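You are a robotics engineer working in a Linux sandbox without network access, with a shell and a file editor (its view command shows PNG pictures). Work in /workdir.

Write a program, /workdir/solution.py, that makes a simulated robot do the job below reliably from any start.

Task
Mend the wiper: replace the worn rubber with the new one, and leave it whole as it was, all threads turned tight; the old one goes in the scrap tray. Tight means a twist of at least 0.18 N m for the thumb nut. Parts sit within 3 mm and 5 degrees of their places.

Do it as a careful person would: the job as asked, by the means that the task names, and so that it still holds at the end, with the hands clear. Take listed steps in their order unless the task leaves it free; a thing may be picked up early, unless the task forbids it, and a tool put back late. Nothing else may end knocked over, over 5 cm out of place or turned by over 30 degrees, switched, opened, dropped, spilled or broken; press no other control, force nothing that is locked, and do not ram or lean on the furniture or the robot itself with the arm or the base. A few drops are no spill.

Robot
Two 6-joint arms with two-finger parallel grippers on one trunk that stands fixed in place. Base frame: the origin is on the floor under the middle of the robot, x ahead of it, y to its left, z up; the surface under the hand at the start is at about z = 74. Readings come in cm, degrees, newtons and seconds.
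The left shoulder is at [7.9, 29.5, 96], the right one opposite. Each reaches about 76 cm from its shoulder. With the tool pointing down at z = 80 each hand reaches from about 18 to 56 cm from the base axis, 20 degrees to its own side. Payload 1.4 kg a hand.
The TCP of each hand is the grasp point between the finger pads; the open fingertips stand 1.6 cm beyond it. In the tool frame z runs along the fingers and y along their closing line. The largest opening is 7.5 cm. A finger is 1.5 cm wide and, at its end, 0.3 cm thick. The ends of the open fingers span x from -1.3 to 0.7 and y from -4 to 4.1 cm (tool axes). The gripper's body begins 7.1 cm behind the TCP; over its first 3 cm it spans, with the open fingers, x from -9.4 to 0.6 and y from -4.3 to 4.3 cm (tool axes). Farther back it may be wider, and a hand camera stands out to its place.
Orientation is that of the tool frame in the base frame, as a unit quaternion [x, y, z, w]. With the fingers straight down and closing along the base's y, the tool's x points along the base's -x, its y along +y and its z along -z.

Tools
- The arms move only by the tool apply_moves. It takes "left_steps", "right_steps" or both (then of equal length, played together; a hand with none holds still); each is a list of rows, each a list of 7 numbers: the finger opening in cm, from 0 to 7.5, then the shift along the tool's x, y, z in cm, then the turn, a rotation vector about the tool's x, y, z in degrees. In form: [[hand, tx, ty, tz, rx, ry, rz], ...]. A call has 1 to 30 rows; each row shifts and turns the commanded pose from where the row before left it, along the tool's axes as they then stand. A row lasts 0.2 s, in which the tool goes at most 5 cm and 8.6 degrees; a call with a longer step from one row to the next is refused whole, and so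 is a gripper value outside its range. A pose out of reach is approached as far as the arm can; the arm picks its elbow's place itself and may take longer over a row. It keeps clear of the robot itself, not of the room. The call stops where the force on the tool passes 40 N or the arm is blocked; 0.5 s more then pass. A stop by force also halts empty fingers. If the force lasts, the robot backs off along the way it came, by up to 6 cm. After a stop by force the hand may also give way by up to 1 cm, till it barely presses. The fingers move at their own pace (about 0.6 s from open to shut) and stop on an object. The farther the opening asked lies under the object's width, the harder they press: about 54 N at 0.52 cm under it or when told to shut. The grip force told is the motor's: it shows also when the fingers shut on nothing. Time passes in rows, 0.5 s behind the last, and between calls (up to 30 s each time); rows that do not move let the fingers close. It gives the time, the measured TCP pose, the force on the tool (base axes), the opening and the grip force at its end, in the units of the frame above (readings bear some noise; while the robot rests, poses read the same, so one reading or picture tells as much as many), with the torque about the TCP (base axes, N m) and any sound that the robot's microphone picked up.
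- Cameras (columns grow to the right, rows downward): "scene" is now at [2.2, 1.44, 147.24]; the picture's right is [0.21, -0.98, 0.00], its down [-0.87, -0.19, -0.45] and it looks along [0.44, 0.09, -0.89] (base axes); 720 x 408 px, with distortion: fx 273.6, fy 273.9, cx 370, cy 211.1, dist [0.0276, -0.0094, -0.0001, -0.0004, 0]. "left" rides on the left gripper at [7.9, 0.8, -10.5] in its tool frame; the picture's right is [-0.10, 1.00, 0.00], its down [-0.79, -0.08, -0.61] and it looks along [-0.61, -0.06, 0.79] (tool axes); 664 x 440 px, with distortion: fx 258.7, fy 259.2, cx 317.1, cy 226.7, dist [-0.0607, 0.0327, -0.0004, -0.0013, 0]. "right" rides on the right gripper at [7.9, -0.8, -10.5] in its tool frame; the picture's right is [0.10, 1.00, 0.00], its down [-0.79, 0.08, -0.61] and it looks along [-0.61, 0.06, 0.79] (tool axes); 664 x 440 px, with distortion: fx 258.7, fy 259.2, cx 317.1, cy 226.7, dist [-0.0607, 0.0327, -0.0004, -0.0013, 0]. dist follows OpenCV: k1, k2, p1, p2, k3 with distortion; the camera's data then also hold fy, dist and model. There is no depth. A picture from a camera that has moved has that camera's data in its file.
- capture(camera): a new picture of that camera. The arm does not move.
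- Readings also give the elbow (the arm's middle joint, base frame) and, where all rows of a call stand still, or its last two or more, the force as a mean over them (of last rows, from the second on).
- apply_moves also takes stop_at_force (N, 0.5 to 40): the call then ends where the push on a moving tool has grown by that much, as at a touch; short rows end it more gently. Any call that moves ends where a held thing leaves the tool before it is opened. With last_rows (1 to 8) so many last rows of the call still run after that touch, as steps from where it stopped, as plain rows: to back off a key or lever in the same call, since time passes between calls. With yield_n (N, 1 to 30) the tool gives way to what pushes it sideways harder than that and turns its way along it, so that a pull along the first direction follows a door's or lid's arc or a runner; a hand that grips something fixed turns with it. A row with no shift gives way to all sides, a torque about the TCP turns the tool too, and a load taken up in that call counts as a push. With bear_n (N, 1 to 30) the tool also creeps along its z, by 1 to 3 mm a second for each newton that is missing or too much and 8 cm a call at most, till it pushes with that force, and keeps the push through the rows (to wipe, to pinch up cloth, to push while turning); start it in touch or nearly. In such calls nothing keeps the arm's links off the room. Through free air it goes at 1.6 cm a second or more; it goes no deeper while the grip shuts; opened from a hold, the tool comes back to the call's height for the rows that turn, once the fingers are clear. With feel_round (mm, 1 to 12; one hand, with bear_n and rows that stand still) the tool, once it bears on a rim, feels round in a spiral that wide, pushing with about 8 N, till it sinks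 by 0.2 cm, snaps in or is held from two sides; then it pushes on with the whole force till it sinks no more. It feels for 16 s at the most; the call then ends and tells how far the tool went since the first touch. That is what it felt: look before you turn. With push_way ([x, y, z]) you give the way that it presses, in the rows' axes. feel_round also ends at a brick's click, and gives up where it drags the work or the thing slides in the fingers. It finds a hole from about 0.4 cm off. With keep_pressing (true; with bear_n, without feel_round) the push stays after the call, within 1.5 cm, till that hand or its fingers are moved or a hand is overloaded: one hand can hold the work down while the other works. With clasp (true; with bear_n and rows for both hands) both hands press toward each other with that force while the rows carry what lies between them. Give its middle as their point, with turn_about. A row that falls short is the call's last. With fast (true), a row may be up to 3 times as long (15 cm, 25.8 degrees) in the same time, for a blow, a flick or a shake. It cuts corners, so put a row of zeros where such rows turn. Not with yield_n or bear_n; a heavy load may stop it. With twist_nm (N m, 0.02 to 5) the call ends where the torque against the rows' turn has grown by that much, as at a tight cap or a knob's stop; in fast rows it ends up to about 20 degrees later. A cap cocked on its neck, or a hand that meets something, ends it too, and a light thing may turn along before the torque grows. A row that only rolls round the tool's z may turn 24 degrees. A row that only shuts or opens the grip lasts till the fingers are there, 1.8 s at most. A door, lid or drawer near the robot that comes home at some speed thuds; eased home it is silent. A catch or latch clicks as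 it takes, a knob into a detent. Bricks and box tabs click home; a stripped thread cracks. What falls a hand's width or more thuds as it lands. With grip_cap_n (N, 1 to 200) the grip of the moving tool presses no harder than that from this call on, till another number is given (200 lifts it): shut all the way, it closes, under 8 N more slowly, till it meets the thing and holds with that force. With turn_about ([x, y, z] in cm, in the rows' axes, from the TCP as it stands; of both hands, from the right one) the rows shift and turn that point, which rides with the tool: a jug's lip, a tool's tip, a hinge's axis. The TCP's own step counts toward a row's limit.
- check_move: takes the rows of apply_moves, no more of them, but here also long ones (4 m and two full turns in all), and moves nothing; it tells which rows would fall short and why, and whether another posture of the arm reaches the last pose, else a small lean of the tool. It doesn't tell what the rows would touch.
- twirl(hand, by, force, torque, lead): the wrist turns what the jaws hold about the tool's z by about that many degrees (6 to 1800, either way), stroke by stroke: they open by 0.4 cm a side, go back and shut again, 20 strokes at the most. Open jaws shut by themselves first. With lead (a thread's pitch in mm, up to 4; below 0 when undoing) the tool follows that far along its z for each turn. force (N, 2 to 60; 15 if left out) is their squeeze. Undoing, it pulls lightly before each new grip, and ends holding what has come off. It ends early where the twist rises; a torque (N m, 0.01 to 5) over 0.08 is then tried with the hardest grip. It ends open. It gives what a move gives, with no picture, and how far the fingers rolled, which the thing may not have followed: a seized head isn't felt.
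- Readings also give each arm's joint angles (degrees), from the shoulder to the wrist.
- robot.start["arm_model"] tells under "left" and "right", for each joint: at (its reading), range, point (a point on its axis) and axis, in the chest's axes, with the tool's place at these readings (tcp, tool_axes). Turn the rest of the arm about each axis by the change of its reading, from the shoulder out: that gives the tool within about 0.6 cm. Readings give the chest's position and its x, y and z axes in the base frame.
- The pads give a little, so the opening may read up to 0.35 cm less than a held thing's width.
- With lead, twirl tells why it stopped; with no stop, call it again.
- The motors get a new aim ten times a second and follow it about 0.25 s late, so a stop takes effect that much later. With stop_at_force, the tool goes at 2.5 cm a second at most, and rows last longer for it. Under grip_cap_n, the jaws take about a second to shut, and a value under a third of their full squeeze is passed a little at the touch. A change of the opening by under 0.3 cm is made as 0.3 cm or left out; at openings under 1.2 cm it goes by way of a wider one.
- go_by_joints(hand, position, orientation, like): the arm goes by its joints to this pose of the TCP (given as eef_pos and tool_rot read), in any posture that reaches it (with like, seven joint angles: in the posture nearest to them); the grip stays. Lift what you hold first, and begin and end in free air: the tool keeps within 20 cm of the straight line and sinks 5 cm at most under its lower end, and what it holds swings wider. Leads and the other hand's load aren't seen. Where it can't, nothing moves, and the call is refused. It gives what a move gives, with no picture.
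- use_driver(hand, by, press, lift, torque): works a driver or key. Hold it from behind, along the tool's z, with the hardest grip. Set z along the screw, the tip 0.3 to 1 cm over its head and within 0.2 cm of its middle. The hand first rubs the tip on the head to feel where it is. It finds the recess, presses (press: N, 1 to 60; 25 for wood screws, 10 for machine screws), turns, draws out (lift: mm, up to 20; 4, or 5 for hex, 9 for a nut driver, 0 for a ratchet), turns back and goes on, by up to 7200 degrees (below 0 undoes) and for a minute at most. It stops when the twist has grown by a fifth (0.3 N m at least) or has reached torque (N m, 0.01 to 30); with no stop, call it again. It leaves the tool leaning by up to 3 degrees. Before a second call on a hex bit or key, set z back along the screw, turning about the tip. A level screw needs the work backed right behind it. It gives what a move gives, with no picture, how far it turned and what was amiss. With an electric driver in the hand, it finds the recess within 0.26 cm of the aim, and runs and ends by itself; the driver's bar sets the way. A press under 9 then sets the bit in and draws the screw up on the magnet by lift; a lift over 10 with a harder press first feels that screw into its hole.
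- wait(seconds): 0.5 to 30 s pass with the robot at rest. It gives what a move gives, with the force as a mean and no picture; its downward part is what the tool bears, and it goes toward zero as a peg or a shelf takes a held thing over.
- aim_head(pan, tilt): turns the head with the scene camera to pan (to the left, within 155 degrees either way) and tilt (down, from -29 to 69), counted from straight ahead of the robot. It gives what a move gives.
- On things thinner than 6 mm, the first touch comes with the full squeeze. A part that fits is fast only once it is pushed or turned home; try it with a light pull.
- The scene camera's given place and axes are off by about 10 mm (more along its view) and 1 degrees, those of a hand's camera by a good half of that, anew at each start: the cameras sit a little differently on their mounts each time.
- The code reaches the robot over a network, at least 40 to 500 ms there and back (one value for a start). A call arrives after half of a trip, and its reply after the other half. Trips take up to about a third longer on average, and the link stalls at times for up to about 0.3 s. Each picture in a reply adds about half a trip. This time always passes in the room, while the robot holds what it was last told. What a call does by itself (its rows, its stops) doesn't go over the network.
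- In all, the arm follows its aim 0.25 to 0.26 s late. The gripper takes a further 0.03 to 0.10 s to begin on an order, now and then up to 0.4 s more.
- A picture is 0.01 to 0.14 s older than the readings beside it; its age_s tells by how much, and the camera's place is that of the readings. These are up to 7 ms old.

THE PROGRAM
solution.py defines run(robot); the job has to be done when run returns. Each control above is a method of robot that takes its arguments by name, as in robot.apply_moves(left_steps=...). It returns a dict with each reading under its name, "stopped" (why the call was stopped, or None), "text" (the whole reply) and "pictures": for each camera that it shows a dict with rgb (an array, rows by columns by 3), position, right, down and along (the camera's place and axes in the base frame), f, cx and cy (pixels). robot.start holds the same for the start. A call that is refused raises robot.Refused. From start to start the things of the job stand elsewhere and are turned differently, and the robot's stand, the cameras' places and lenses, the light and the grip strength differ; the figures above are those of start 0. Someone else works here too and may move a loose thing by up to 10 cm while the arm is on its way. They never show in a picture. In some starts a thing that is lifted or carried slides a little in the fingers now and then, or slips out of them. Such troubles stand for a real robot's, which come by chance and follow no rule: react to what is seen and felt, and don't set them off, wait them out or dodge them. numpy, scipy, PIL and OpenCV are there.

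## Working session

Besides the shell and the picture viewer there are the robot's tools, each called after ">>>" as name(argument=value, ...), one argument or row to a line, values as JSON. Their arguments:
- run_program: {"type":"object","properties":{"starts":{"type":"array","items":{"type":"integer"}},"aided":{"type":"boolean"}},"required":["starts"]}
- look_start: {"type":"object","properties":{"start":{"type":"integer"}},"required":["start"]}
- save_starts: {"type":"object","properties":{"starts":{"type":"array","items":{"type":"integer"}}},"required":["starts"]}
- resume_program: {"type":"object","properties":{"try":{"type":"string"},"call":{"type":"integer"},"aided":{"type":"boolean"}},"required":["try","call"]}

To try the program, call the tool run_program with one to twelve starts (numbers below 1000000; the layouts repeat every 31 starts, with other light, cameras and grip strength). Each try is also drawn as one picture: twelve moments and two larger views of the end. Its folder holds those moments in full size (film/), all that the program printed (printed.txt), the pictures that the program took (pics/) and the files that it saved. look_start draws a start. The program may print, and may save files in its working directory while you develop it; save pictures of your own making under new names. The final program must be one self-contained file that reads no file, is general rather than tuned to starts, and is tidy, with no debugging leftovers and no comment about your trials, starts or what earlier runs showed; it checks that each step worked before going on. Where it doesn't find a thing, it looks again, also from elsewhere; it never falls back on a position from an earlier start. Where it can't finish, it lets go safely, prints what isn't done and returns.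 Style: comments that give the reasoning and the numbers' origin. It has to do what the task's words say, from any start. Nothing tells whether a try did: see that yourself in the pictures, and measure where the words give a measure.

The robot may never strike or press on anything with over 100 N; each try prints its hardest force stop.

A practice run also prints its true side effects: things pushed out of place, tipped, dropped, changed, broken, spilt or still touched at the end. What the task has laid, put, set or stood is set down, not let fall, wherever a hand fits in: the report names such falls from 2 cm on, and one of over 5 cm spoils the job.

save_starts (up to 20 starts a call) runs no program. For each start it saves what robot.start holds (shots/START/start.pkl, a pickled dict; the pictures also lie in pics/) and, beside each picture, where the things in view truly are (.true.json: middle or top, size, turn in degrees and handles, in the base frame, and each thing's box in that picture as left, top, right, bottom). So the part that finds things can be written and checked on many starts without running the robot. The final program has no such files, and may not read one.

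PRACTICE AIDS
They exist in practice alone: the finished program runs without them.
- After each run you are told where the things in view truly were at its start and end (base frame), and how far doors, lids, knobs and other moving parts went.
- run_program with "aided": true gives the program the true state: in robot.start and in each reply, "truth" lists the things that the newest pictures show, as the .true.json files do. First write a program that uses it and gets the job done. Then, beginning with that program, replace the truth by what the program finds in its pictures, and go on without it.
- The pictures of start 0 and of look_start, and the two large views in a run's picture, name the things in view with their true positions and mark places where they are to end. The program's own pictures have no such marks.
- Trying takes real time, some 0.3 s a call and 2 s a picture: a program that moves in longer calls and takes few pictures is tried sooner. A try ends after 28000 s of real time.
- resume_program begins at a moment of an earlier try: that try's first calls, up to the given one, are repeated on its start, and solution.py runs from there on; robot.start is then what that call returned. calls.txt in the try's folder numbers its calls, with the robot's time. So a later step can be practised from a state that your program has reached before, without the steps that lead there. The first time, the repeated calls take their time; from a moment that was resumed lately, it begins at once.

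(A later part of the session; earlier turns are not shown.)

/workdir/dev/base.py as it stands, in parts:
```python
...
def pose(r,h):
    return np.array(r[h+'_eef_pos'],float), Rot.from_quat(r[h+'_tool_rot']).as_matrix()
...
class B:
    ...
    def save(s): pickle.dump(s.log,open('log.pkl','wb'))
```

```bash
cd /workdir; d=$(ls -d runs/* | tail -1); cut -c1-170 $d/printed.txt | sed 's/None 7.5//'; ls $d/pics; cat > dev/mont.py <<'E'
import sys,glob
from PIL import Image,ImageDraw
def mont(fs,out='/tmp/m.png',cols=3,crop=None,scale=1):
    ims=[Image.open(f).convert('RGB') for f in fs]
    if crop: ims=[i.crop(crop) for i in ims]
    if scale!=1: ims=[i.resize((int(i.width*scale),int(i.height*scale)),Image.LANCZOS) for i in ims]
    w=max(i.width for i in ims);h=max(i.height for i in ims)
    M=Image.new('RGB',(w*cols,h*((len(ims)+cols-1)//cols)))
    for k,(i,f) in enumerate(zip(ims,fs)):
        ImageDraw.Draw(i).text((2,2),f.split('/')[-1],fill=(255,255,0))
        M.paste(i,((k%cols)*w,(k//cols)*h))
    M.save(out)
if __name__=='__main__':
    import argparse
    a=argparse.ArgumentParser();a.add_argument('f',nargs='+');a.add_argument('-c',type=int,default=3);a.add_argument('-s',type=float,default=1);a.add_argument('-r');a.add_argument('-o',default='/tmp/m.png')
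    a=a.parse_args();mont(a.f,a.o,a.c,tuple(map(int,a.r.split(','))) if a.r else None,a.s)
E
python3 dev/mont.py $(ls $d/pics/*right.png | tail -n +2 | head -12)
```

```text
 l 1.8 cmd [30. 30. 96.] err [-0.09  0.02  0.01] [0.8 0.8 1.9] F [3.5, 0.2, 0.9] [-0.01, -0.01, 0.04]  [0.1, 3.3, 0.0, 105.8, 71.6, 90.8, 2.1]
 r 3.4 cmd [34. -1. 90.] err [-0.25 -0.58  0.37] [-0.2  0.3  1. ] F [-4.1, -2.0, -0.2] [-0.09, -0.01, 0.02]  [41.6, 37.3, 0.0, 72.4, 70.7, 90.0, 40.6]
 r 4.7 cmd [37.7 -1.  85. ] err [-0.71 -0.28  0.36] [-0.9  1.1 -0.6] F [-4.0, -2.7, -0.5] [0.0, 0.07, -0.05]  [39.0, 47.2, 0.0, 67.2, 67.0, 90.0, 39.6]
 r 5.8 cmd [37.7 -1.  85. ] err [-0.52 -0.2   0.38] [-0.7  0.7 -0.3] F [-4.0, -2.4, -0.1] [-0.05, 0.07, -0.05] None 4.0 [39.0, 47.2, 0.0, 67.1, 66.8, 90.1, 39.4]
 r 6.9 cmd [37.7 -1.  85. ] err [-0.43 -0.08  0.49] [-0.5  0.5 -0.5] F [-2.9, -1.9, -1.2] [-0.13, 0.06, 0.01] None 2.6 [39.0, 47.2, 0.0, 66.8, 66.8, 90.1, 39.4]
 r 8.0 cmd [37.7 -1.  85. ] err [-0.35 -0.04  0.48] [-0.3  0.3 -0.2] F [-3.7, -2.1, -0.3] [-0.03, 0.02, -0.03] None 0.0 [39.0, 47.2, 0.0, 66.8, 66.5, 90.1, 39.3]
 r 9.3 cmd [37.7 -7.  82. ] err [-0.54 -0.35 -0.62] [-1.6  2.3 -1. ] F [3.5, 2.2, -0.3] [-0.02, 0.05, -0.04]  [32.5, 43.4, 0.0, 83.8, 55.7, 90.1, 33.5]
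 r 12.7 cmd [37.7 -7.  84. ] err [ 0.18 -0.16 -0.9 ] [-0.6  0.5 -1.9] F [3.2, 3.5, -0.3] [0.01, -0.02, -0.01]  [40.4, 39.7, 0.0, 85.5, 55.5, 90.1, -47.6]
 r 14.0 cmd [37.7  0.  84. ] err [0.4  0.01 0.29] [ 1.3 -1.3  1. ] F [-4.0, -3.3, 0.3] [-0.01, -0.04, 0.02]  [47.1, 47.8, 0.0, 68.1, 62.2, 90.0, -43.9]
 r 15.5 cmd [ 37.7 -10.   83. ] err [-0.74 -0.93 -0.84] [-3.8  2.5 -2.1] F [2.8, 0.8, -1.3] [0.01, 0.05, -0.01]  [28.5, 25.4, 0.0, 110.2, 35.2, 70.8, -57.3]
 r 18.8 cmd [37.7 -1.  84. ] err [0.16 0.01 0.41] [ 1.1 -0.7  2.2] F [-2.5, -3.2, -1.0] [0.02, 0.0, 0.01]  [44.9, 29.6, 0.0, 99.4, 30.9, 106.2, 40.0]
 r 20.1 cmd [34. -1. 82.] err [-1.22 -0.71 -1.53] [-2.7  4.2  1.4] F [1.1, 3.1, -0.6] [-0.02, 0.01, 0.06]  [56.2, 25.0, 0.0, 121.9, 8.5, 123.5, 46.2]
 r 22.4 cmd [40. -1. 82.] err [0.35 0.04 0.52] [ 0.3 -1.7 -0.8] F [-4.2, -3.3, -0.5] [0.02, -0.04, -0.06]  [37.1, 53.0, 0.0, 62.7, 62.8, 90.8, 37.8]
 r 23.6 cmd [37.7 -7.  84. ] err [-0.37 -0.22 -0.39] [-1.5  1.3 -0.9] F [4.0, 3.3, 1.3] [-0.03, 0.04, -0.05]  [32.7, 41.0, 0.0, 82.2, 58.6, 90.6, 33.6]
steps
 r 24.5 cmd [38. -7. 84.] err [-0.53 -0.25 -0.53] [-1.3  0.9 -0.3] F [0.8, 1.1, -0.2] [-0.06, 0.0, -0.05]  [32.6, 41.0, 0.0, 82.4, 58.1, 90.6, 32.9]
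 r 25.3 cmd [38.3 -7.  84. ] err [-0.73 -0.39 -0.53] [-1.3  0.9 -0.3] F [-1.5, 0.0, -0.4] [0.0, -0.04, -0.01]  [32.4, 41.1, 0.0, 82.3, 58.1, 90.6, 32.7]
 r 26.1 cmd [38.6 -7.  84. ] err [-0.36 -0.27 -0.16] [-0.8  0.  -0.3] F [-3.4, -2.2, -0.2] [-0.04, 0.0, -0.03]  [32.0, 41.1, 0.0, 81.1, 58.2, 90.6, 32.4]
 r 26.9 cmd [38.9 -7.  84. ] err [-0.24 -0.08  0.15] [-0.3 -0.6 -0.3] F [-3.3, -1.6, -0.8] [-0.02, -0.01, -0.03]  [31.9, 41.2, 0.0, 80.2, 58.3, 90.6, 32.3]
 r 27.7 cmd [39.2 -7.  84. ] err [-0.08  0.03  0.49] [ 0.  -1.1 -0.5] F [-4.4, -1.3, -0.5] [-0.03, -0.08, -0.03]  [31.8, 41.3, 0.0, 79.2, 58.5, 90.6, 32.1]
 r 28.4 cmd [39.5 -7.  84. ] err [-0.25  0.07  0.44] [ 0.  -1.1 -0.3] F [-3.4, -1.8, -0.2] [0.0, -0.03, -0.04]  [31.7, 41.7, 0.0, 78.5, 58.8, 90.6, 32.0]
 r 29.2 cmd [39.2 -7.  84. ] err [0.05 0.07 0.44] [ 0.  -1.1 -0.3] F [-3.1, -1.0, 0.0] [-0.01, -0.04, -0.01]  [31.7, 41.7, 0.0, 78.6, 58.8, 90.6, 32.0]
 r 30.0 cmd [38.9 -7.  84. ] err [0.33 0.09 0.45] [ 0.  -1.3 -0.3] F [0.3, 0.1, 1.1] [-0.03, -0.01, -0.01]  [31.7, 41.7, 0.0, 78.6, 58.7, 90.6, 32.1]
 r 30.8 cmd [38.6 -7.  84. ] err [ 0.36 -0.04  0.25] [-0.2 -0.7 -0.2] F [1.7, 0.7, -0.1] [-0.02, 0.0, 0.0]  [31.8, 41.6, 0.0, 79.2, 58.7, 90.6, 32.1]
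 r 31.6 cmd [38.3 -7.  84. ] err [ 0.39 -0.09  0.08] [-0.5 -0.3 -0.2] F [1.5, 0.9, 0.7] [-0.04, 0.02, -0.01]  [31.9, 41.6, 0.0, 79.8, 58.7, 90.6, 32.1]
 r 32.4 cmd [38. -7. 84.] err [ 0.07 -0.42 -0.33] [-1.1  0.6 -0.1] F [3.4, 2.4, 0.6] [-0.04, 0.0, -0.03]  [32.0, 41.5, 0.0, 81.0, 58.6, 90.6, 32.1]
 r 33.1 cmd [37.7 -7.  84. ] err [ 0.01 -0.61 -0.7 ] [-1.4  1.1 -0.1] F [4.1, 0.5, -0.2] [-0.03, 0.04, 0.04]  [32.0, 41.5, 0.0, 82.1, 58.1, 90.6, 32.1]
 r 33.9 cmd [37.4 -7.  84. ] err [-0.03 -0.62 -0.98] [-1.6  1.5  0.1] F [4.4, 1.3, -0.7] [-0.05, 0.05, -0.01]  [32.3, 41.4, 0.0, 82.9, 57.8, 90.6, 32.2]
 r 34.7 cmd [37.1 -7.  84. ] err [-0.02 -0.67 -0.89] [-1.6  1.4  0.1] F [4.0, 1.9, -0.4] [-0.03, 0.01, 0.05]  [32.4, 40.7, 0.0, 83.9, 57.4, 90.6, 32.3]
 r 35.5 cmd [36.8 -7.  84. ] err [ 0.01 -0.58 -0.93] [-1.6  1.4  0.2] F [4.1, 3.2, -0.6] [-0.08, 0.03, 0.08]  [32.7, 40.4, 0.0, 84.6, 57.0, 90.6, 32.6]
 r 36.3 cmd [36.5 -7.  84. ] err [-0.07 -0.59 -0.93] [-1.6  1.4  0.2] F [3.7, 1.5, 0.2] [-0.04, -0.01, 0.03]  [33.0, 39.7, 0.0, 85.8, 56.6, 90.6, 32.8]
 r 37.1 cmd [36.2 -7.  84. ] err [ 0.01 -0.57 -0.94] [-1.6  1.4  0.2] F [4.4, 1.5, -0.5] [-0.03, 0.02, 0.03]  [33.2, 39.3, 0.0, 86.5, 56.2, 90.6, 33.0]
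 r 37.8 cmd [35.9 -7.  84. ] err [-0.05 -0.56 -0.91] [-1.6  1.4  0.2] F [3.8, 2.2, -0.4] [-0.07, 0.0, 0.01]  [33.5, 38.7, 0.0, 87.5, 55.9, 90.6, 33.3]
 r 38.7 cmd [36.2 -7.  84. ] err [-0.34 -0.51 -0.92] [-1.6  1.4  0.1] F [1.9, 0.3, -1.2] [-0.01, 0.04, 0.0]  [33.5, 38.7, 0.0, 87.5, 55.8, 90.6, 33.4]
 r 39.5 cmd [36.5 -7.  84. ] err [-0.59 -0.59 -0.94] [-1.6  1.4  0. ] F [-0.9, -0.6, -1.4] [-0.02, 0.0, 0.04]  [33.4, 38.7, 0.0, 87.4, 55.9, 90.6, 33.4]
 r 40.3 cmd [36.8 -7.  84. ] err [-0.6  -0.45 -0.76] [-1.3  1.  -0.1] F [-2.0, -0.2, -1.5] [-0.04, -0.01, 0.02]  [33.3, 38.8, 0.0, 86.8, 55.9, 90.6, 33.4]
 r 41.1 cmd [37.1 -7.  84. ] err [-0.44 -0.22 -0.48] [-0.9  0.3 -0.1] F [-2.9, -1.5, 0.3] [0.01, -0.05, -0.03]  [33.2, 38.8, 0.0, 85.9, 56.0, 90.6, 33.4]
 r 41.9 cmd [37.4 -7.  84. ] err [-0.3   0.04 -0.19] [-0.3 -0.5 -0.2] F [-2.4, -1.0, -0.6] [0.01, -0.05, -0.04]  [33.2, 38.9, 0.0, 85.0, 56.0, 90.6, 33.4]
 r 42.6 cmd [37.7 -7.  84. ] err [-0.21  0.09  0.1 ] [-0.1 -0.8 -0.3] F [-4.0, -1.4, -0.9] [-0.02, -0.06, -0.03]  [32.9, 38.9, 0.0, 84.2, 56.3, 90.6, 33.3]
 r 43.4 cmd [37.7 -6.7 84. ] err [ 0.01 -0.07  0.34] [ 0.  -1.1 -0.3] F [-3.8, -2.0, 0.9] [0.03, -0.04, -0.03]  [32.9, 39.1, 0.0, 83.3, 56.7, 90.6, 33.2]
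 r 44.2 cmd [37.7 -6.4 84. ] err [ 0.11 -0.19  0.36] [ 0.1 -1.1 -0.2] F [-3.4, -2.8, -0.1] [0.01, -0.06, 0.01]  [33.1, 39.4, 0.0, 82.7, 57.0, 90.6, 33.3]
 r 45.0 cmd [37.7 -6.1 84. ] err [ 0.18 -0.32  0.36] [ 0.  -1.1 -0.1] F [-4.5, -3.6, -0.6] [-0.02, -0.05, 0.0]  [33.2, 39.8, 0.0, 82.0, 57.3, 90.6, 33.3]
 r 45.8 cmd [37.7 -5.8 84. ] err [ 0.27 -0.52  0.38] [ 0. -1.  0.] F [-3.4, -1.8, -0.3] [0.01, -0.04, -0.01]  [33.3, 40.1, 0.0, 81.5, 57.5, 90.5, 33.3]
 r 46.6 cmd [37.7 -5.5 84. ] err [ 0.31 -0.42  0.36] [ 0.1 -1.1  0.2] F [-3.7, -2.9, -0.1] [0.0, -0.04, 0.05]  [33.7, 40.6, 0.0, 80.6, 57.8, 90.5, 33.5]
 r 47.3 cmd [37.7 -5.2 84. ] err [ 0.21 -0.46  0.46] [ 0.1 -1.   0.1] F [-3.5, -2.7, -0.6] [-0.03, -0.07, 0.04]  [34.1, 40.7, 0.0, 80.2, 58.2, 90.5, 33.9]
 r 48.1 cmd [37.7 -5.5 84. ] err [ 0.21 -0.17  0.45] [ 0.  -1.   0.1] F [-3.1, -2.3, 0.6] [0.0, -0.03, 0.03]  [34.0, 40.8, 0.0, 80.2, 58.2, 90.5, 33.9]
 r 48.9 cmd [37.7 -5.8 84. ] err [0.32 0.   0.46] [ 0.  -1.  -0.1] F [-0.6, -0.8, 0.0] [0.02, -0.01, -0.01]  [33.8, 40.8, 0.0, 80.2, 58.2, 90.5, 33.9]
 r 49.7 cmd [37.7 -6.1 84. ] err [0.35 0.26 0.45] [ 0.1 -1.1 -0.2] F [1.3, 1.0, -0.3] [-0.01, -0.01, -0.04]  [33.7, 40.8, 0.0, 80.2, 58.1, 90.5, 33.9]
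 r 50.5 cmd [37.7 -6.4 84. ] err [0.23 0.3  0.29] [-0.2 -0.7 -0.3] F [0.8, 1.6, 1.2] [0.01, 0.01, -0.04]  [33.5, 40.7, 0.0, 80.6, 58.1, 90.6, 33.8]
 r 51.2 cmd [37.7 -6.7 84. ] err [0.03 0.12 0.01] [-0.6 -0.1 -0.5] F [2.1, 1.7, 0.4] [-0.04, -0.02, -0.01]  [33.1, 40.7, 0.0, 81.4, 58.1, 90.6, 33.5]
 r 52.0 cmd [37.7 -7.  84. ] err [-0.21  0.03 -0.27] [-1.   0.5 -0.3] F [2.0, 2.5, 0.2] [-0.04, 0.0, -0.04]  [32.9, 40.7, 0.0, 82.3, 58.0, 90.6, 33.2]
 r 52.8 cmd [37.7 -7.3 84. ] err [-0.17  0.08 -0.35] [-1.1  0.7 -0.3] F [3.5, 1.7, -0.2] [-0.03, 0.01, -0.04]  [32.6, 40.7, 0.0, 82.5, 57.9, 90.6, 32.9]
 r 53.6 cmd [37.7 -7.6 84. ] err [-0.36 -0.03 -0.67] [-1.4  1.1 -0.3] F [2.3, 2.3, -0.3] [-0.04, 0.04, -0.04]  [32.2, 40.7, 0.0, 83.4, 57.7, 90.6, 32.6]
 r 54.4 cmd [37.7 -7.9 84. ] err [-0.37 -0.09 -0.91] [-1.5  1.3 -0.3] F [3.3, 2.2, -0.2] [-0.02, 0.01, -0.04]  [31.8, 40.7, 0.0, 84.0, 57.2, 90.6, 32.3]
 r 55.2 cmd [37.7 -8.2 84. ] err [-0.35  0.02 -0.95] [-1.5  1.4 -0.3] F [3.6, 2.9, -0.4] [-0.03, 0.03, -0.04]  [31.6, 40.5, 0.0, 84.4, 57.0, 90.6, 32.0]
 r 56.0 cmd [37.7 -8.5 84. ] err [-0.29  0.06 -0.98] [-1.5  1.4 -0.3] F [3.8, 3.1, 0.1] [-0.05, 0.0, -0.02]  [31.3, 40.4, 0.0, 84.7, 56.9, 90.6, 31.7]
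 r 56.7 cmd [37.7 -8.8 84. ] err [-0.31  0.1  -0.86] [-1.5  1.3 -0.3] F [3.5, 3.6, -0.9] [-0.06, 0.03, -0.01]  [31.0, 40.0, 0.0, 85.1, 56.8, 90.6, 31.3]
 r 57.5 cmd [37.7 -8.5 84. ] err [-0.32 -0.18 -0.76] [-1.5  1.3 -0.2] F [1.8, 0.9, -0.7] [-0.02, 0.0, -0.04]  [31.0, 39.8, 0.0, 85.3, 56.8, 90.6, 31.3]
 r 58.3 cmd [37.7 -8.2 84. ] err [-0.4  -0.41 -0.77] [-1.5  1.3 -0.2] F [1.0, 0.9, -1.4] [0.01, 0.0, 0.01]  [31.1, 39.8, 0.0, 85.3, 56.8, 90.6, 31.3]
 r 59.1 cmd [37.7 -7.9 84. ] err [-0.43 -0.66 -0.77] [-1.5  1.3 -0.1] F [0.4, -0.7, -1.7] [-0.04, -0.02, -0.01]  [31.2, 39.8, 0.0, 85.2, 56.9, 90.6, 31.3]
 r 59.9 cmd [37.7 -7.6 84. ] err [-0.45 -0.9  -0.74] [-1.4  1.3  0. ] F [-0.5, -1.0, -0.8] [0.02, -0.03, 0.01]  [31.3, 39.8, 0.0, 85.2, 56.9, 90.6, 31.3]
 r 60.6 cmd [37.7 -7.3 84. ] err [-0.37 -0.88 -0.61] [-1.1  0.9  0.2] F [-1.3, -0.5, -0.2] [-0.07, 0.0, 0.05]  [31.7, 39.8, 0.0, 84.8, 56.9, 90.6, 31.5]
 r 61.4 cmd [37.7 -7.  84. ] err [-0.21 -0.73 -0.39] [-0.9  0.3  0.2] F [-2.6, -1.1, -0.6] [0.0, -0.03, 0.01]  [32.0, 39.8, 0.0, 84.1, 56.9, 90.5, 31.9]
 r 62.2 cmd [37.7 -7.  84.3] err [-0.06 -0.63 -0.54] [-0.7  0.2  0.1] F [-2.9, -2.0, -1.5] [-0.01, -0.05, 0.04]  [32.1, 39.8, 0.0, 83.8, 57.0, 90.5, 32.0]
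 r 63.0 cmd [37.7 -7.  84.6] err [-0.16 -0.69 -0.79] [-0.9  0.3  0.1] F [-1.3, -0.8, -0.3] [0.02, -0.09, 0.03]  [32.1, 39.7, 0.0, 83.7, 57.3, 90.5, 32.0]
 r 63.8 cmd [37.7 -7.  84.9] err [-0.1  -0.66 -0.87] [-0.9  0.3  0.1] F [-2.5, -1.0, -0.8] [0.03, -0.06, 0.04]  [32.1, 39.8, 0.0, 83.1, 57.9, 90.5, 32.0]
 r 64.6 cmd [37.7 -7.  85.2] err [-0.1  -0.64 -0.93] [-1.   0.5  0.1] F [-1.1, -0.8, -0.8] [0.0, -0.02, 0.01]  [32.1, 39.7, 0.0, 82.6, 58.6, 90.5, 32.0]
 r 65.4 cmd [37.7 -7.  85.5] err [-0.07 -0.62 -0.99] [-1.   0.6  0.1] F [-0.3, -1.7, -0.8] [0.02, -0.05, 0.02]  [32.1, 39.7, 0.0, 82.1, 59.2, 90.5, 32.0]
 r 66.2 cmd [37.7 -7.  85.8] err [-0.09 -0.61 -1.05] [-1.1  0.8  0.1] F [-0.6, -1.4, -0.9] [0.01, -0.08, 0.02]  [32.1, 39.7, 0.0, 81.5, 60.0, 90.5, 32.0]
 r 66.9 cmd [37.7 -7.  85.5] err [-0.1  -0.6  -0.75] [-1.1  0.8  0.1] F [-0.8, -0.6, -1.0] [0.0, -0.03, 0.03]  [32.1, 39.7, 0.0, 81.5, 60.0, 90.5, 32.0]
 r 67.7 cmd [37.7 -7.  85.2] err [-0.08 -0.58 -0.46] [-1.1  0.7  0.1] F [-0.8, 0.4, -0.9] [-0.04, -0.04, 0.02]  [32.1, 39.7, 0.0, 81.5, 59.9, 90.5, 32.0]
 r 68.5 cmd [37.7 -7.  84.9] err [-0.07 -0.57 -0.17] [-1.1  0.7  0.1] F [-0.5, -0.4, 0.0] [-0.01, 0.01, 0.01]  [32.1, 39.7, 0.0, 81.5, 59.9, 90.5, 32.0]
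 r 69.3 cmd [37.7 -7.  84.6] err [ 0.03 -0.5   0.07] [-0.9  0.3  0.1] F [1.0, 0.2, 0.1] [-0.08, 0.02, 0.02]  [32.1, 39.8, 0.0, 81.6, 59.5, 90.5, 32.0]
 r 70.1 cmd [37.7 -7.  84.3] err [ 0.24 -0.37  0.35] [-0.6 -0.1  0.1] F [0.9, 0.2, 0.7] [-0.05, 0.0, 0.0]  [32.1, 39.8, 0.0, 81.6, 58.9, 90.5, 32.0]
 r 70.8 cmd [37.7 -7.  84. ] err [ 0.38 -0.32  0.54] [-0.3 -0.5  0.1] F [2.0, 0.5, 0.9] [-0.02, 0.05, 0.03]  [32.1, 39.8, 0.0, 81.7, 58.4, 90.5, 32.0]
 r 71.6 cmd [37.7 -7.  83.7] err [ 0.32 -0.32  0.61] [-0.3 -0.5  0.1] F [1.1, -0.3, 2.5] [-0.01, 0.03, 0.02]  [32.1, 39.8, 0.0, 82.3, 57.8, 90.5, 32.0]
 r 72.4 cmd [37.7 -7.  83.4] err [ 0.44 -0.24  0.79] [-0.1 -0.8  0.1] F [1.0, 0.4, 2.5] [-0.03, 0.04, 0.03]  [32.1, 39.8, 0.0, 82.5, 57.1, 90.5, 32.0]
 r 73.2 cmd [37.7 -7.  83.1] err [ 0.53 -0.19  0.98] [ 0.  -1.   0.1] F [0.6, 0.5, 1.7] [-0.04, 0.02, 0.01]  [32.1, 39.8, 0.0, 82.7, 56.6, 90.5, 32.0]
 r 74.0 cmd [37.7 -7.  82.8] err [ 0.58 -0.15  1.11] [ 0.1 -1.3  0.1] F [-0.1, -0.7, 2.3] [-0.02, 0.0, 0.02]  [32.2, 39.8, 0.0, 83.0, 56.1, 90.5, 32.1]
 r 74.8 cmd [37.7 -7.  82.5] err [ 0.46 -0.21  1.13] [ 0.1 -1.1  0.1] F [-0.1, -0.2, 2.0] [-0.05, -0.01, 0.03]  [32.2, 39.9, 0.0, 83.6, 55.5, 90.5, 32.1]
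 r 75.5 cmd [37.7 -7.  82.2] err [ 0.45 -0.17  1.22] [ 0.1 -1.3  0.1] F [0.6, -0.9, 2.0] [-0.04, 0.07, 0.02]  [32.2, 40.0, 0.0, 84.0, 55.0, 90.5, 32.1]
 r 76.3 cmd [37.7 -7.  82.5] err [ 0.47 -0.15  0.91] [ 0.2 -1.3  0.1] F [0.3, -0.5, 0.6] [0.01, 0.04, 0.01]  [32.2, 40.0, 0.0, 84.0, 54.9, 90.5, 32.1]
 r 77.1 cmd [37.7 -7.  82.8] err [ 0.46 -0.15  0.62] [ 0.2 -1.3  0.1] F [-1.9, -1.7, 0.3] [-0.03, -0.03, 0.01]  [32.2, 40.0, 0.0, 83.9, 55.0, 90.5, 32.1]
 r 77.9 cmd [37.7 -7.  83.1] err [ 0.44 -0.16  0.33] [ 0.1 -1.3  0.1] F [-1.4, -1.5, -0.2] [0.0, 0.0, 0.03]  [32.2, 40.0, 0.0, 83.9, 55.0, 90.5, 32.1]
 r 78.7 cmd [37.7 -7.  83.4] err [ 0.37 -0.22  0.07] [ 0.  -1.   0.1] F [-1.4, -2.0, -1.4] [0.0, -0.05, 0.03]  [32.2, 40.0, 0.0, 83.9, 55.3, 90.5, 32.1]
 r 79.5 cmd [37.7 -7.  83.7] err [ 0.17 -0.34 -0.21] [-0.3 -0.6  0.1] F [-1.4, -1.5, -0.2] [0.02, -0.04, 0.04]  [32.2, 40.0, 0.0, 83.9, 55.8, 90.5, 32.1]
 r 80.2 cmd [37.7 -7.  84. ] err [-0.02 -0.47 -0.44] [-0.6 -0.1  0.1] F [-1.7, -1.2, -0.8] [0.0, -0.07, 0.04]  [32.2, 39.9, 0.0, 83.9, 56.4, 90.5, 32.1]
000_left.json
000_left.png
000_right.json
000_right.png
000_scene.json
000_scene.png
003_right.json
003_right.png
005_right.json
005_right.png
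008_right.json
008_right.png
010_right.json
010_right.png
012_right.json
012_right.png
014_right.json
014_right.png
017_right.json
017_right.png
019_right.json
019_right.png
021_right.json
021_right.png
024_right.json
024_right.png
026_right.json
026_right.png
028_right.json
028_right.png
030_right.json
030_right.png
```

View /tmp/m.png

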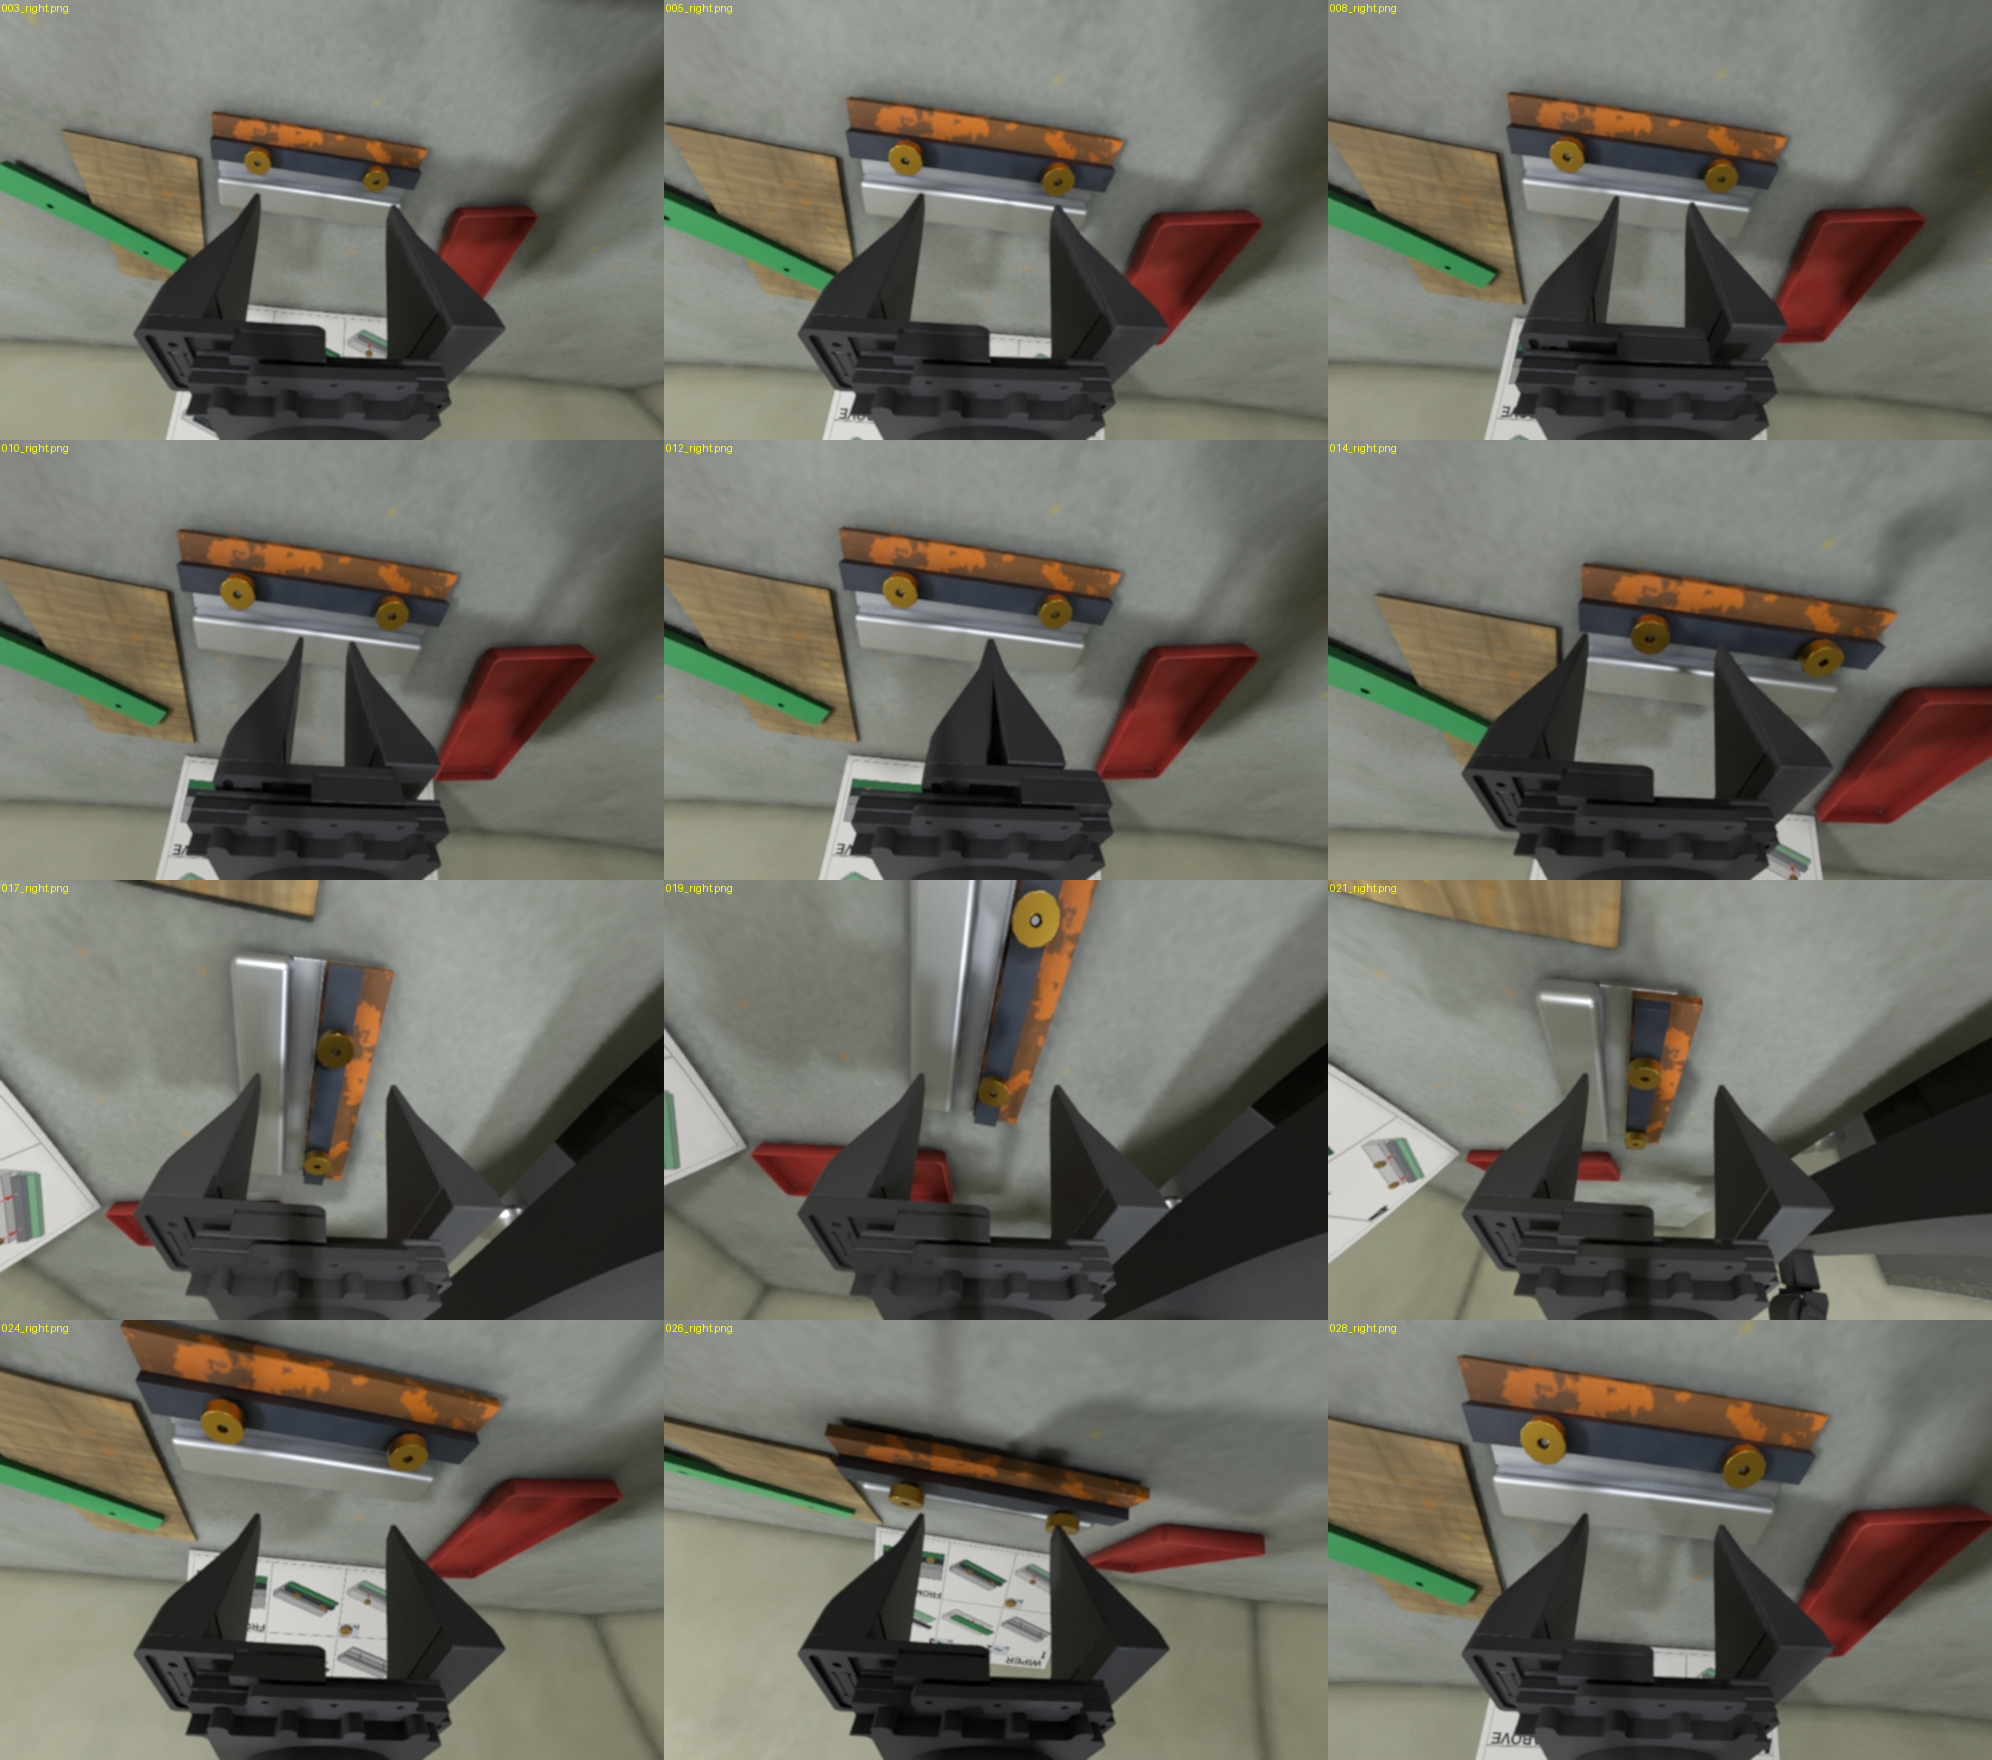

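```bash
cd /workdir; python3 - <<'E'
from PIL import Image
d='runs/004_start10/pics/'
M=Image.new('RGB',(1600,1300))
M.paste(Image.open(d+'021_right.png').crop((195,90,395,290)).resize((800,800),Image.BICUBIC),(0,0))
M.paste(Image.open(d+'019_right.png').crop((290,0,450,160)).resize((800,800),Image.BICUBIC),(800,0))
M.paste(Image.open(d+'026_right.png').crop((140,95,540,220)).resize((1600,500),Image.BICUBIC),(0,800))
M.save('/tmp/m.png')
E
```

```text
(no output)
```

View /tmp/m.png

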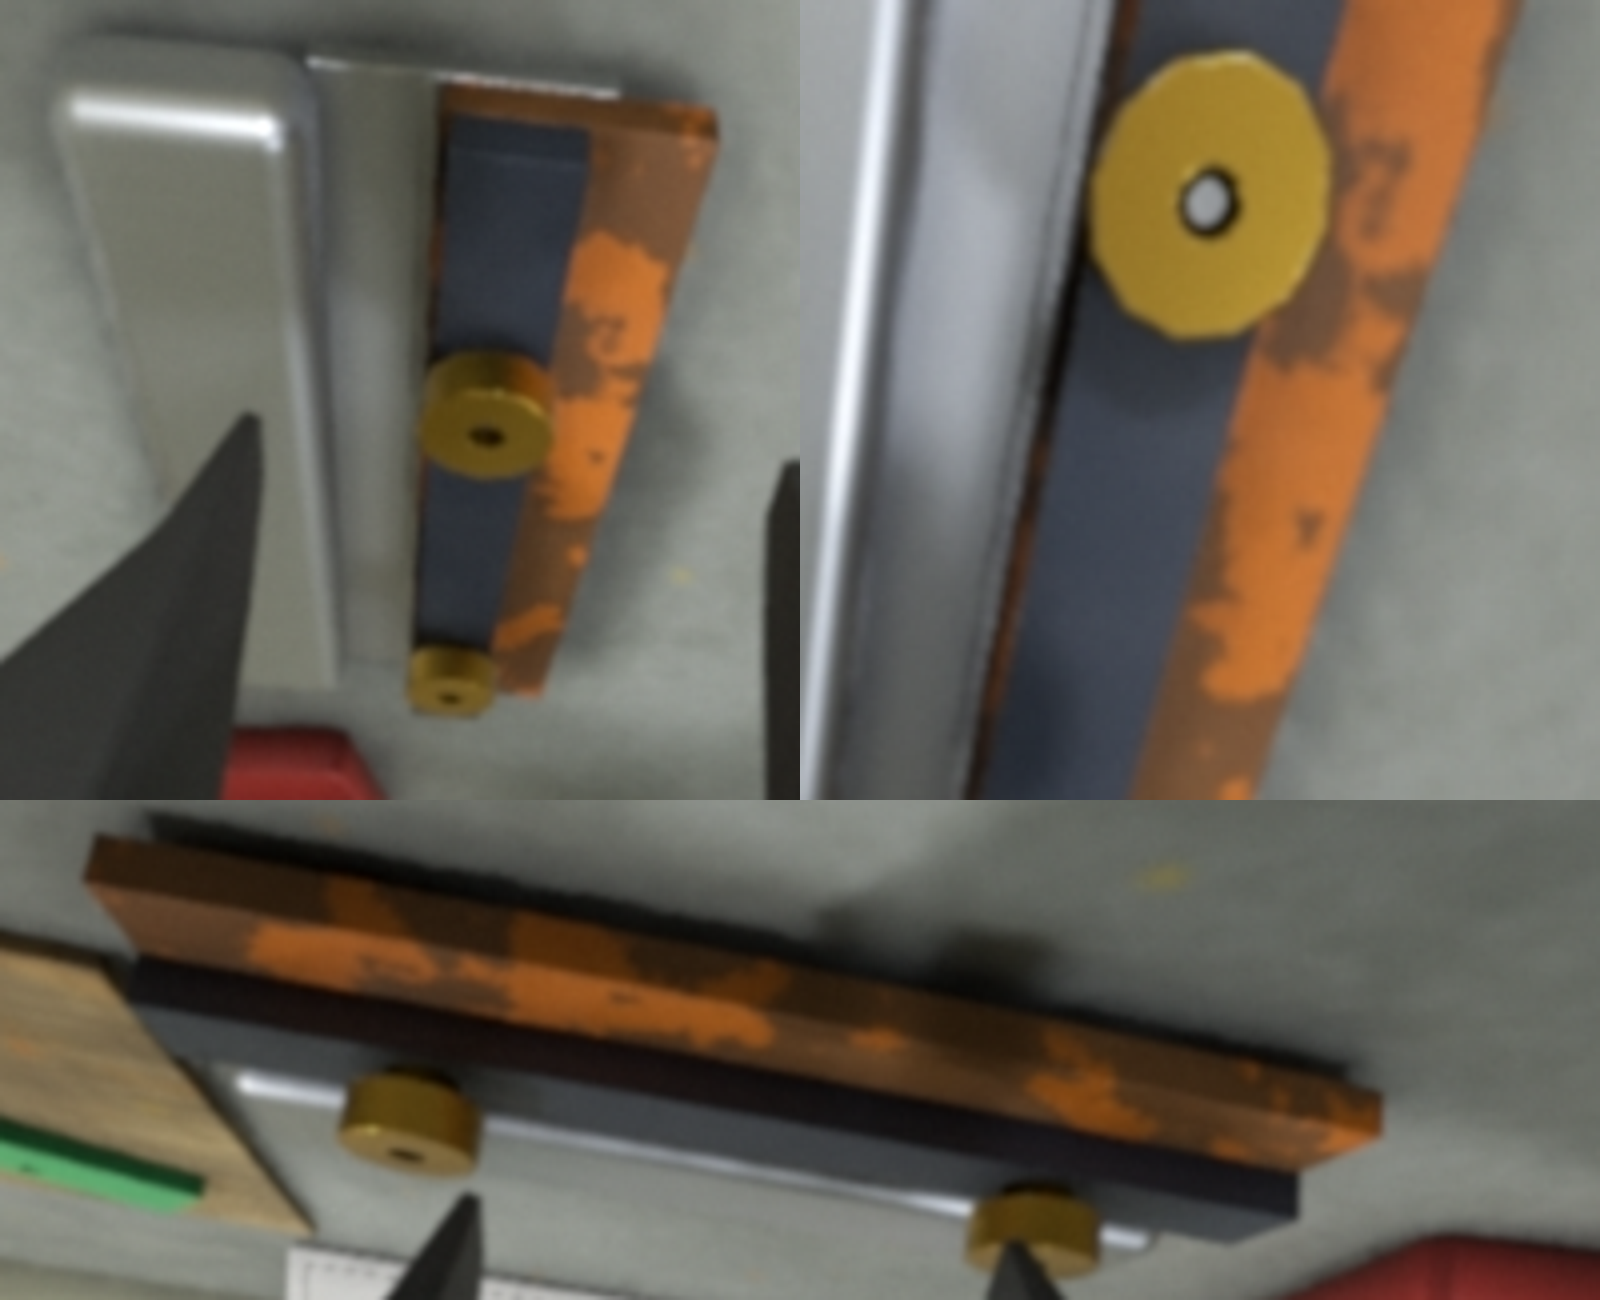

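```bash
cd /workdir; cat > dev/kin.py <<'E'
import numpy as np
from scipy.spatial.transform import Rotation as Rot
J=[0,1,3,4,5,6]
def rotm(v):
    t=np.linalg.norm(v)
    if t<1e-12: return np.eye(3)
    k=v/t;K=np.array([[0,-k[2],k[1]],[k[2],0,-k[0]],[-k[1],k[0],0]])
    return np.eye(3)+np.sin(t)*K+(1-np.cos(t))*K@K
def rotv(R): return Rot.from_matrix(R).as_rotvec()
class Kin:
    def __init__(s,start,h):
        m=start['arm_model'][h]; c=np.array(start['chest position'])
        s.q0=np.array(m['at'])[J]; s.lim=np.array(m['range'])[J]
        s.pt=np.array(m['point'])[J]+c; s.ax=np.array(m['axis'])[J]; s.ax/=np.linalg.norm(s.ax,axis=1)[:,None]
        s.p0=np.array(m['tcp'])+c; s.R0=Rot.from_matrix(np.array(m['tool_axes']).T).as_matrix()
    def fk(s,q,jac=False):
        R=np.eye(3);t=np.zeros(3);A=[];P=[]
        for i in range(6):
            A.append(R@s.ax[i]);P.append(R@s.pt[i]+t)
            Ri=rotm(s.ax[i]*np.radians(q[i]-s.q0[i]))
            t=t+R@(s.pt[i]-Ri@s.pt[i]);R=R@Ri
        p=R@s.p0+t
        if jac:
            A=np.array(A);P=np.array(P)
            return p,R@s.R0,np.vstack([np.cross(A,p-P).T*np.pi/180,A.T])
        return p,R@s.R0
    def ik(s,p,R,q):
        q=np.array(q,float)
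        for i in range(40):
            a,A,Jm=s.fk(q,True)
            e=np.r_[p-a,np.degrees(rotv(R@A.T))]
            if np.abs(e).max()<1e-4: break
            d=np.linalg.solve(Jm.T@Jm+1e-5*np.eye(6),Jm.T@e)
            q+=d*min(1,20/np.abs(d).max())
        return q
E
cat > /tmp/k.py <<'E'
import sys; sys.path.insert(0,'dev')
from kin import *; from base import *
L=pickle.load(open('runs/004_start10/log.pkl','rb'))
K=Kin(L[0][1],'right')
Q=[];C=[]
for e in L:
    if e[0]=='move' and e[1]=='right':
        r=e[3];q=np.array(r['right_joint angles'])[J];p,R=pose(r,'right');a,A=K.fk(q)
        qm=K.ik(p,R,q);qc=K.ik(*e[2],q)
        if len(Q)<13: print((a-p).round(2),np.degrees(rotv(A@R.T)).round(1),(qm-q).round(2),(qc-q).round(2))
        Q.append(q);C.append(qc)
Q=np.array(Q)[13:];C=np.array(C)[13:]
from PIL import Image,ImageDraw
im=Image.new('RGB',(1500,700),'white');d=ImageDraw.Draw(im)
for j in range(6):
    ox=(j%3)*500;oy=(j//3)*350
    lo=min(Q[:,j].min(),C[:,j].min());hi=max(Q[:,j].max(),C[:,j].max())
    for A,c in((Q,'red'),(C,'blue')):
        d.line([(ox+i*6.5,oy+330-(v-lo)/(hi-lo)*310) for i,v in enumerate(A[:,j])],fill=c)
    d.text((ox,oy),'j%d range %.2f  err %.2f..%.2f'%(j,hi-lo,(C-Q)[:,j].min(),(C-Q)[:,j].max()),fill='black')
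im.save('/tmp/m.png')
E
python3 /tmp/k.py
```

```text
[-0.07  0.    0.03] [-0. -0. -0.] [-0.09  0.15 -0.18  0.03 -0.05 -0.12] [ 0.21  1.13 -1.01 -0.53  0.    1.21]
[ 0.01  0.01 -0.01] [ 0.  -0.1 -0. ] [-0.01  0.04 -0.07  0.1  -0.01 -0.04] [-0.24  0.55 -0.37 -1.58  0.   -0.85]
[-0.06 -0.02 -0.01] [-0.1  0.1 -0.1] [-0.02  0.01 -0.05 -0.09  0.   -0.08] [-0.24  0.55 -0.27 -1.38 -0.1  -0.65]
[-0.03 -0.05 -0.01] [-0.1  0.1  0.1] [ 0.   -0.04  0.04 -0.15 -0.03  0.06] [-0.24  0.55  0.03 -1.38 -0.1  -0.65]
[-0.02 -0.02 -0.02] [-0.  -0.  -0.1] [-0.01  0.04 -0.11  0.05 -0.05 -0.08] [-0.24  0.55  0.03 -1.08 -0.1  -0.55]
[-0.08  0.01 -0.04] [-0.1  0.1  0. ] [-0.07 -0.01 -0.1  -0.    0.   -0.04] [-0.02 -1.77  0.98 -2.12 -0.1  -1.02]
[-0.01 -0.    0.02] [ 0.1 -0.  -0.1] [ 0.03  0.12 -0.13  0.1   0.07 -0.03] [ 0.42 -1.68  0.61  0.36 -0.1  -1.58]
[-0.03  0.04  0.03] [ 0.1 -0.   0. ] [-0.04  0.09 -0.08  0.05  0.05 -0.02] [ 0.22  1.74 -2.17  2.34  0.    1.22]
[-0.02 -0.02  0.01] [-0.1 -0.  -0. ] [-0.02  0.07 -0.08  0.03 -0.07 -0.03] [-0.37 -1.39  0.5  -2.31 -2.68 -2.17]
[-0.07 -0.02 -0.04] [0.  0.1 0. ] [-0.01  0.04 -0.16  0.05  0.08 -0.03] [ 0.41  1.45 -1.67  2.16  1.29  2.5 ]
[-0.03 -0.02  0.02] [-0.1  0.1  0. ] [ 0.01  0.06  0.04 -0.2   0.05  0.01] [ 0.05 -1.48  0.36 -3.34  2.51  0.42]
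[-0.03  0.02  0.01] [-0.1  0.   0.1] [-0.06 -0.06  0.15 -0.16 -0.02  0.03] [-0.06  1.45 -1.18  1.23 -0.8  -0.76]
[-0.02  0.03  0.01] [ 0.  -0.1  0. ] [-0.06  0.06 -0.08  0.08 -0.04 -0.04] [-0.22 -1.01  0.56 -1.36 -0.6  -1.12]
```

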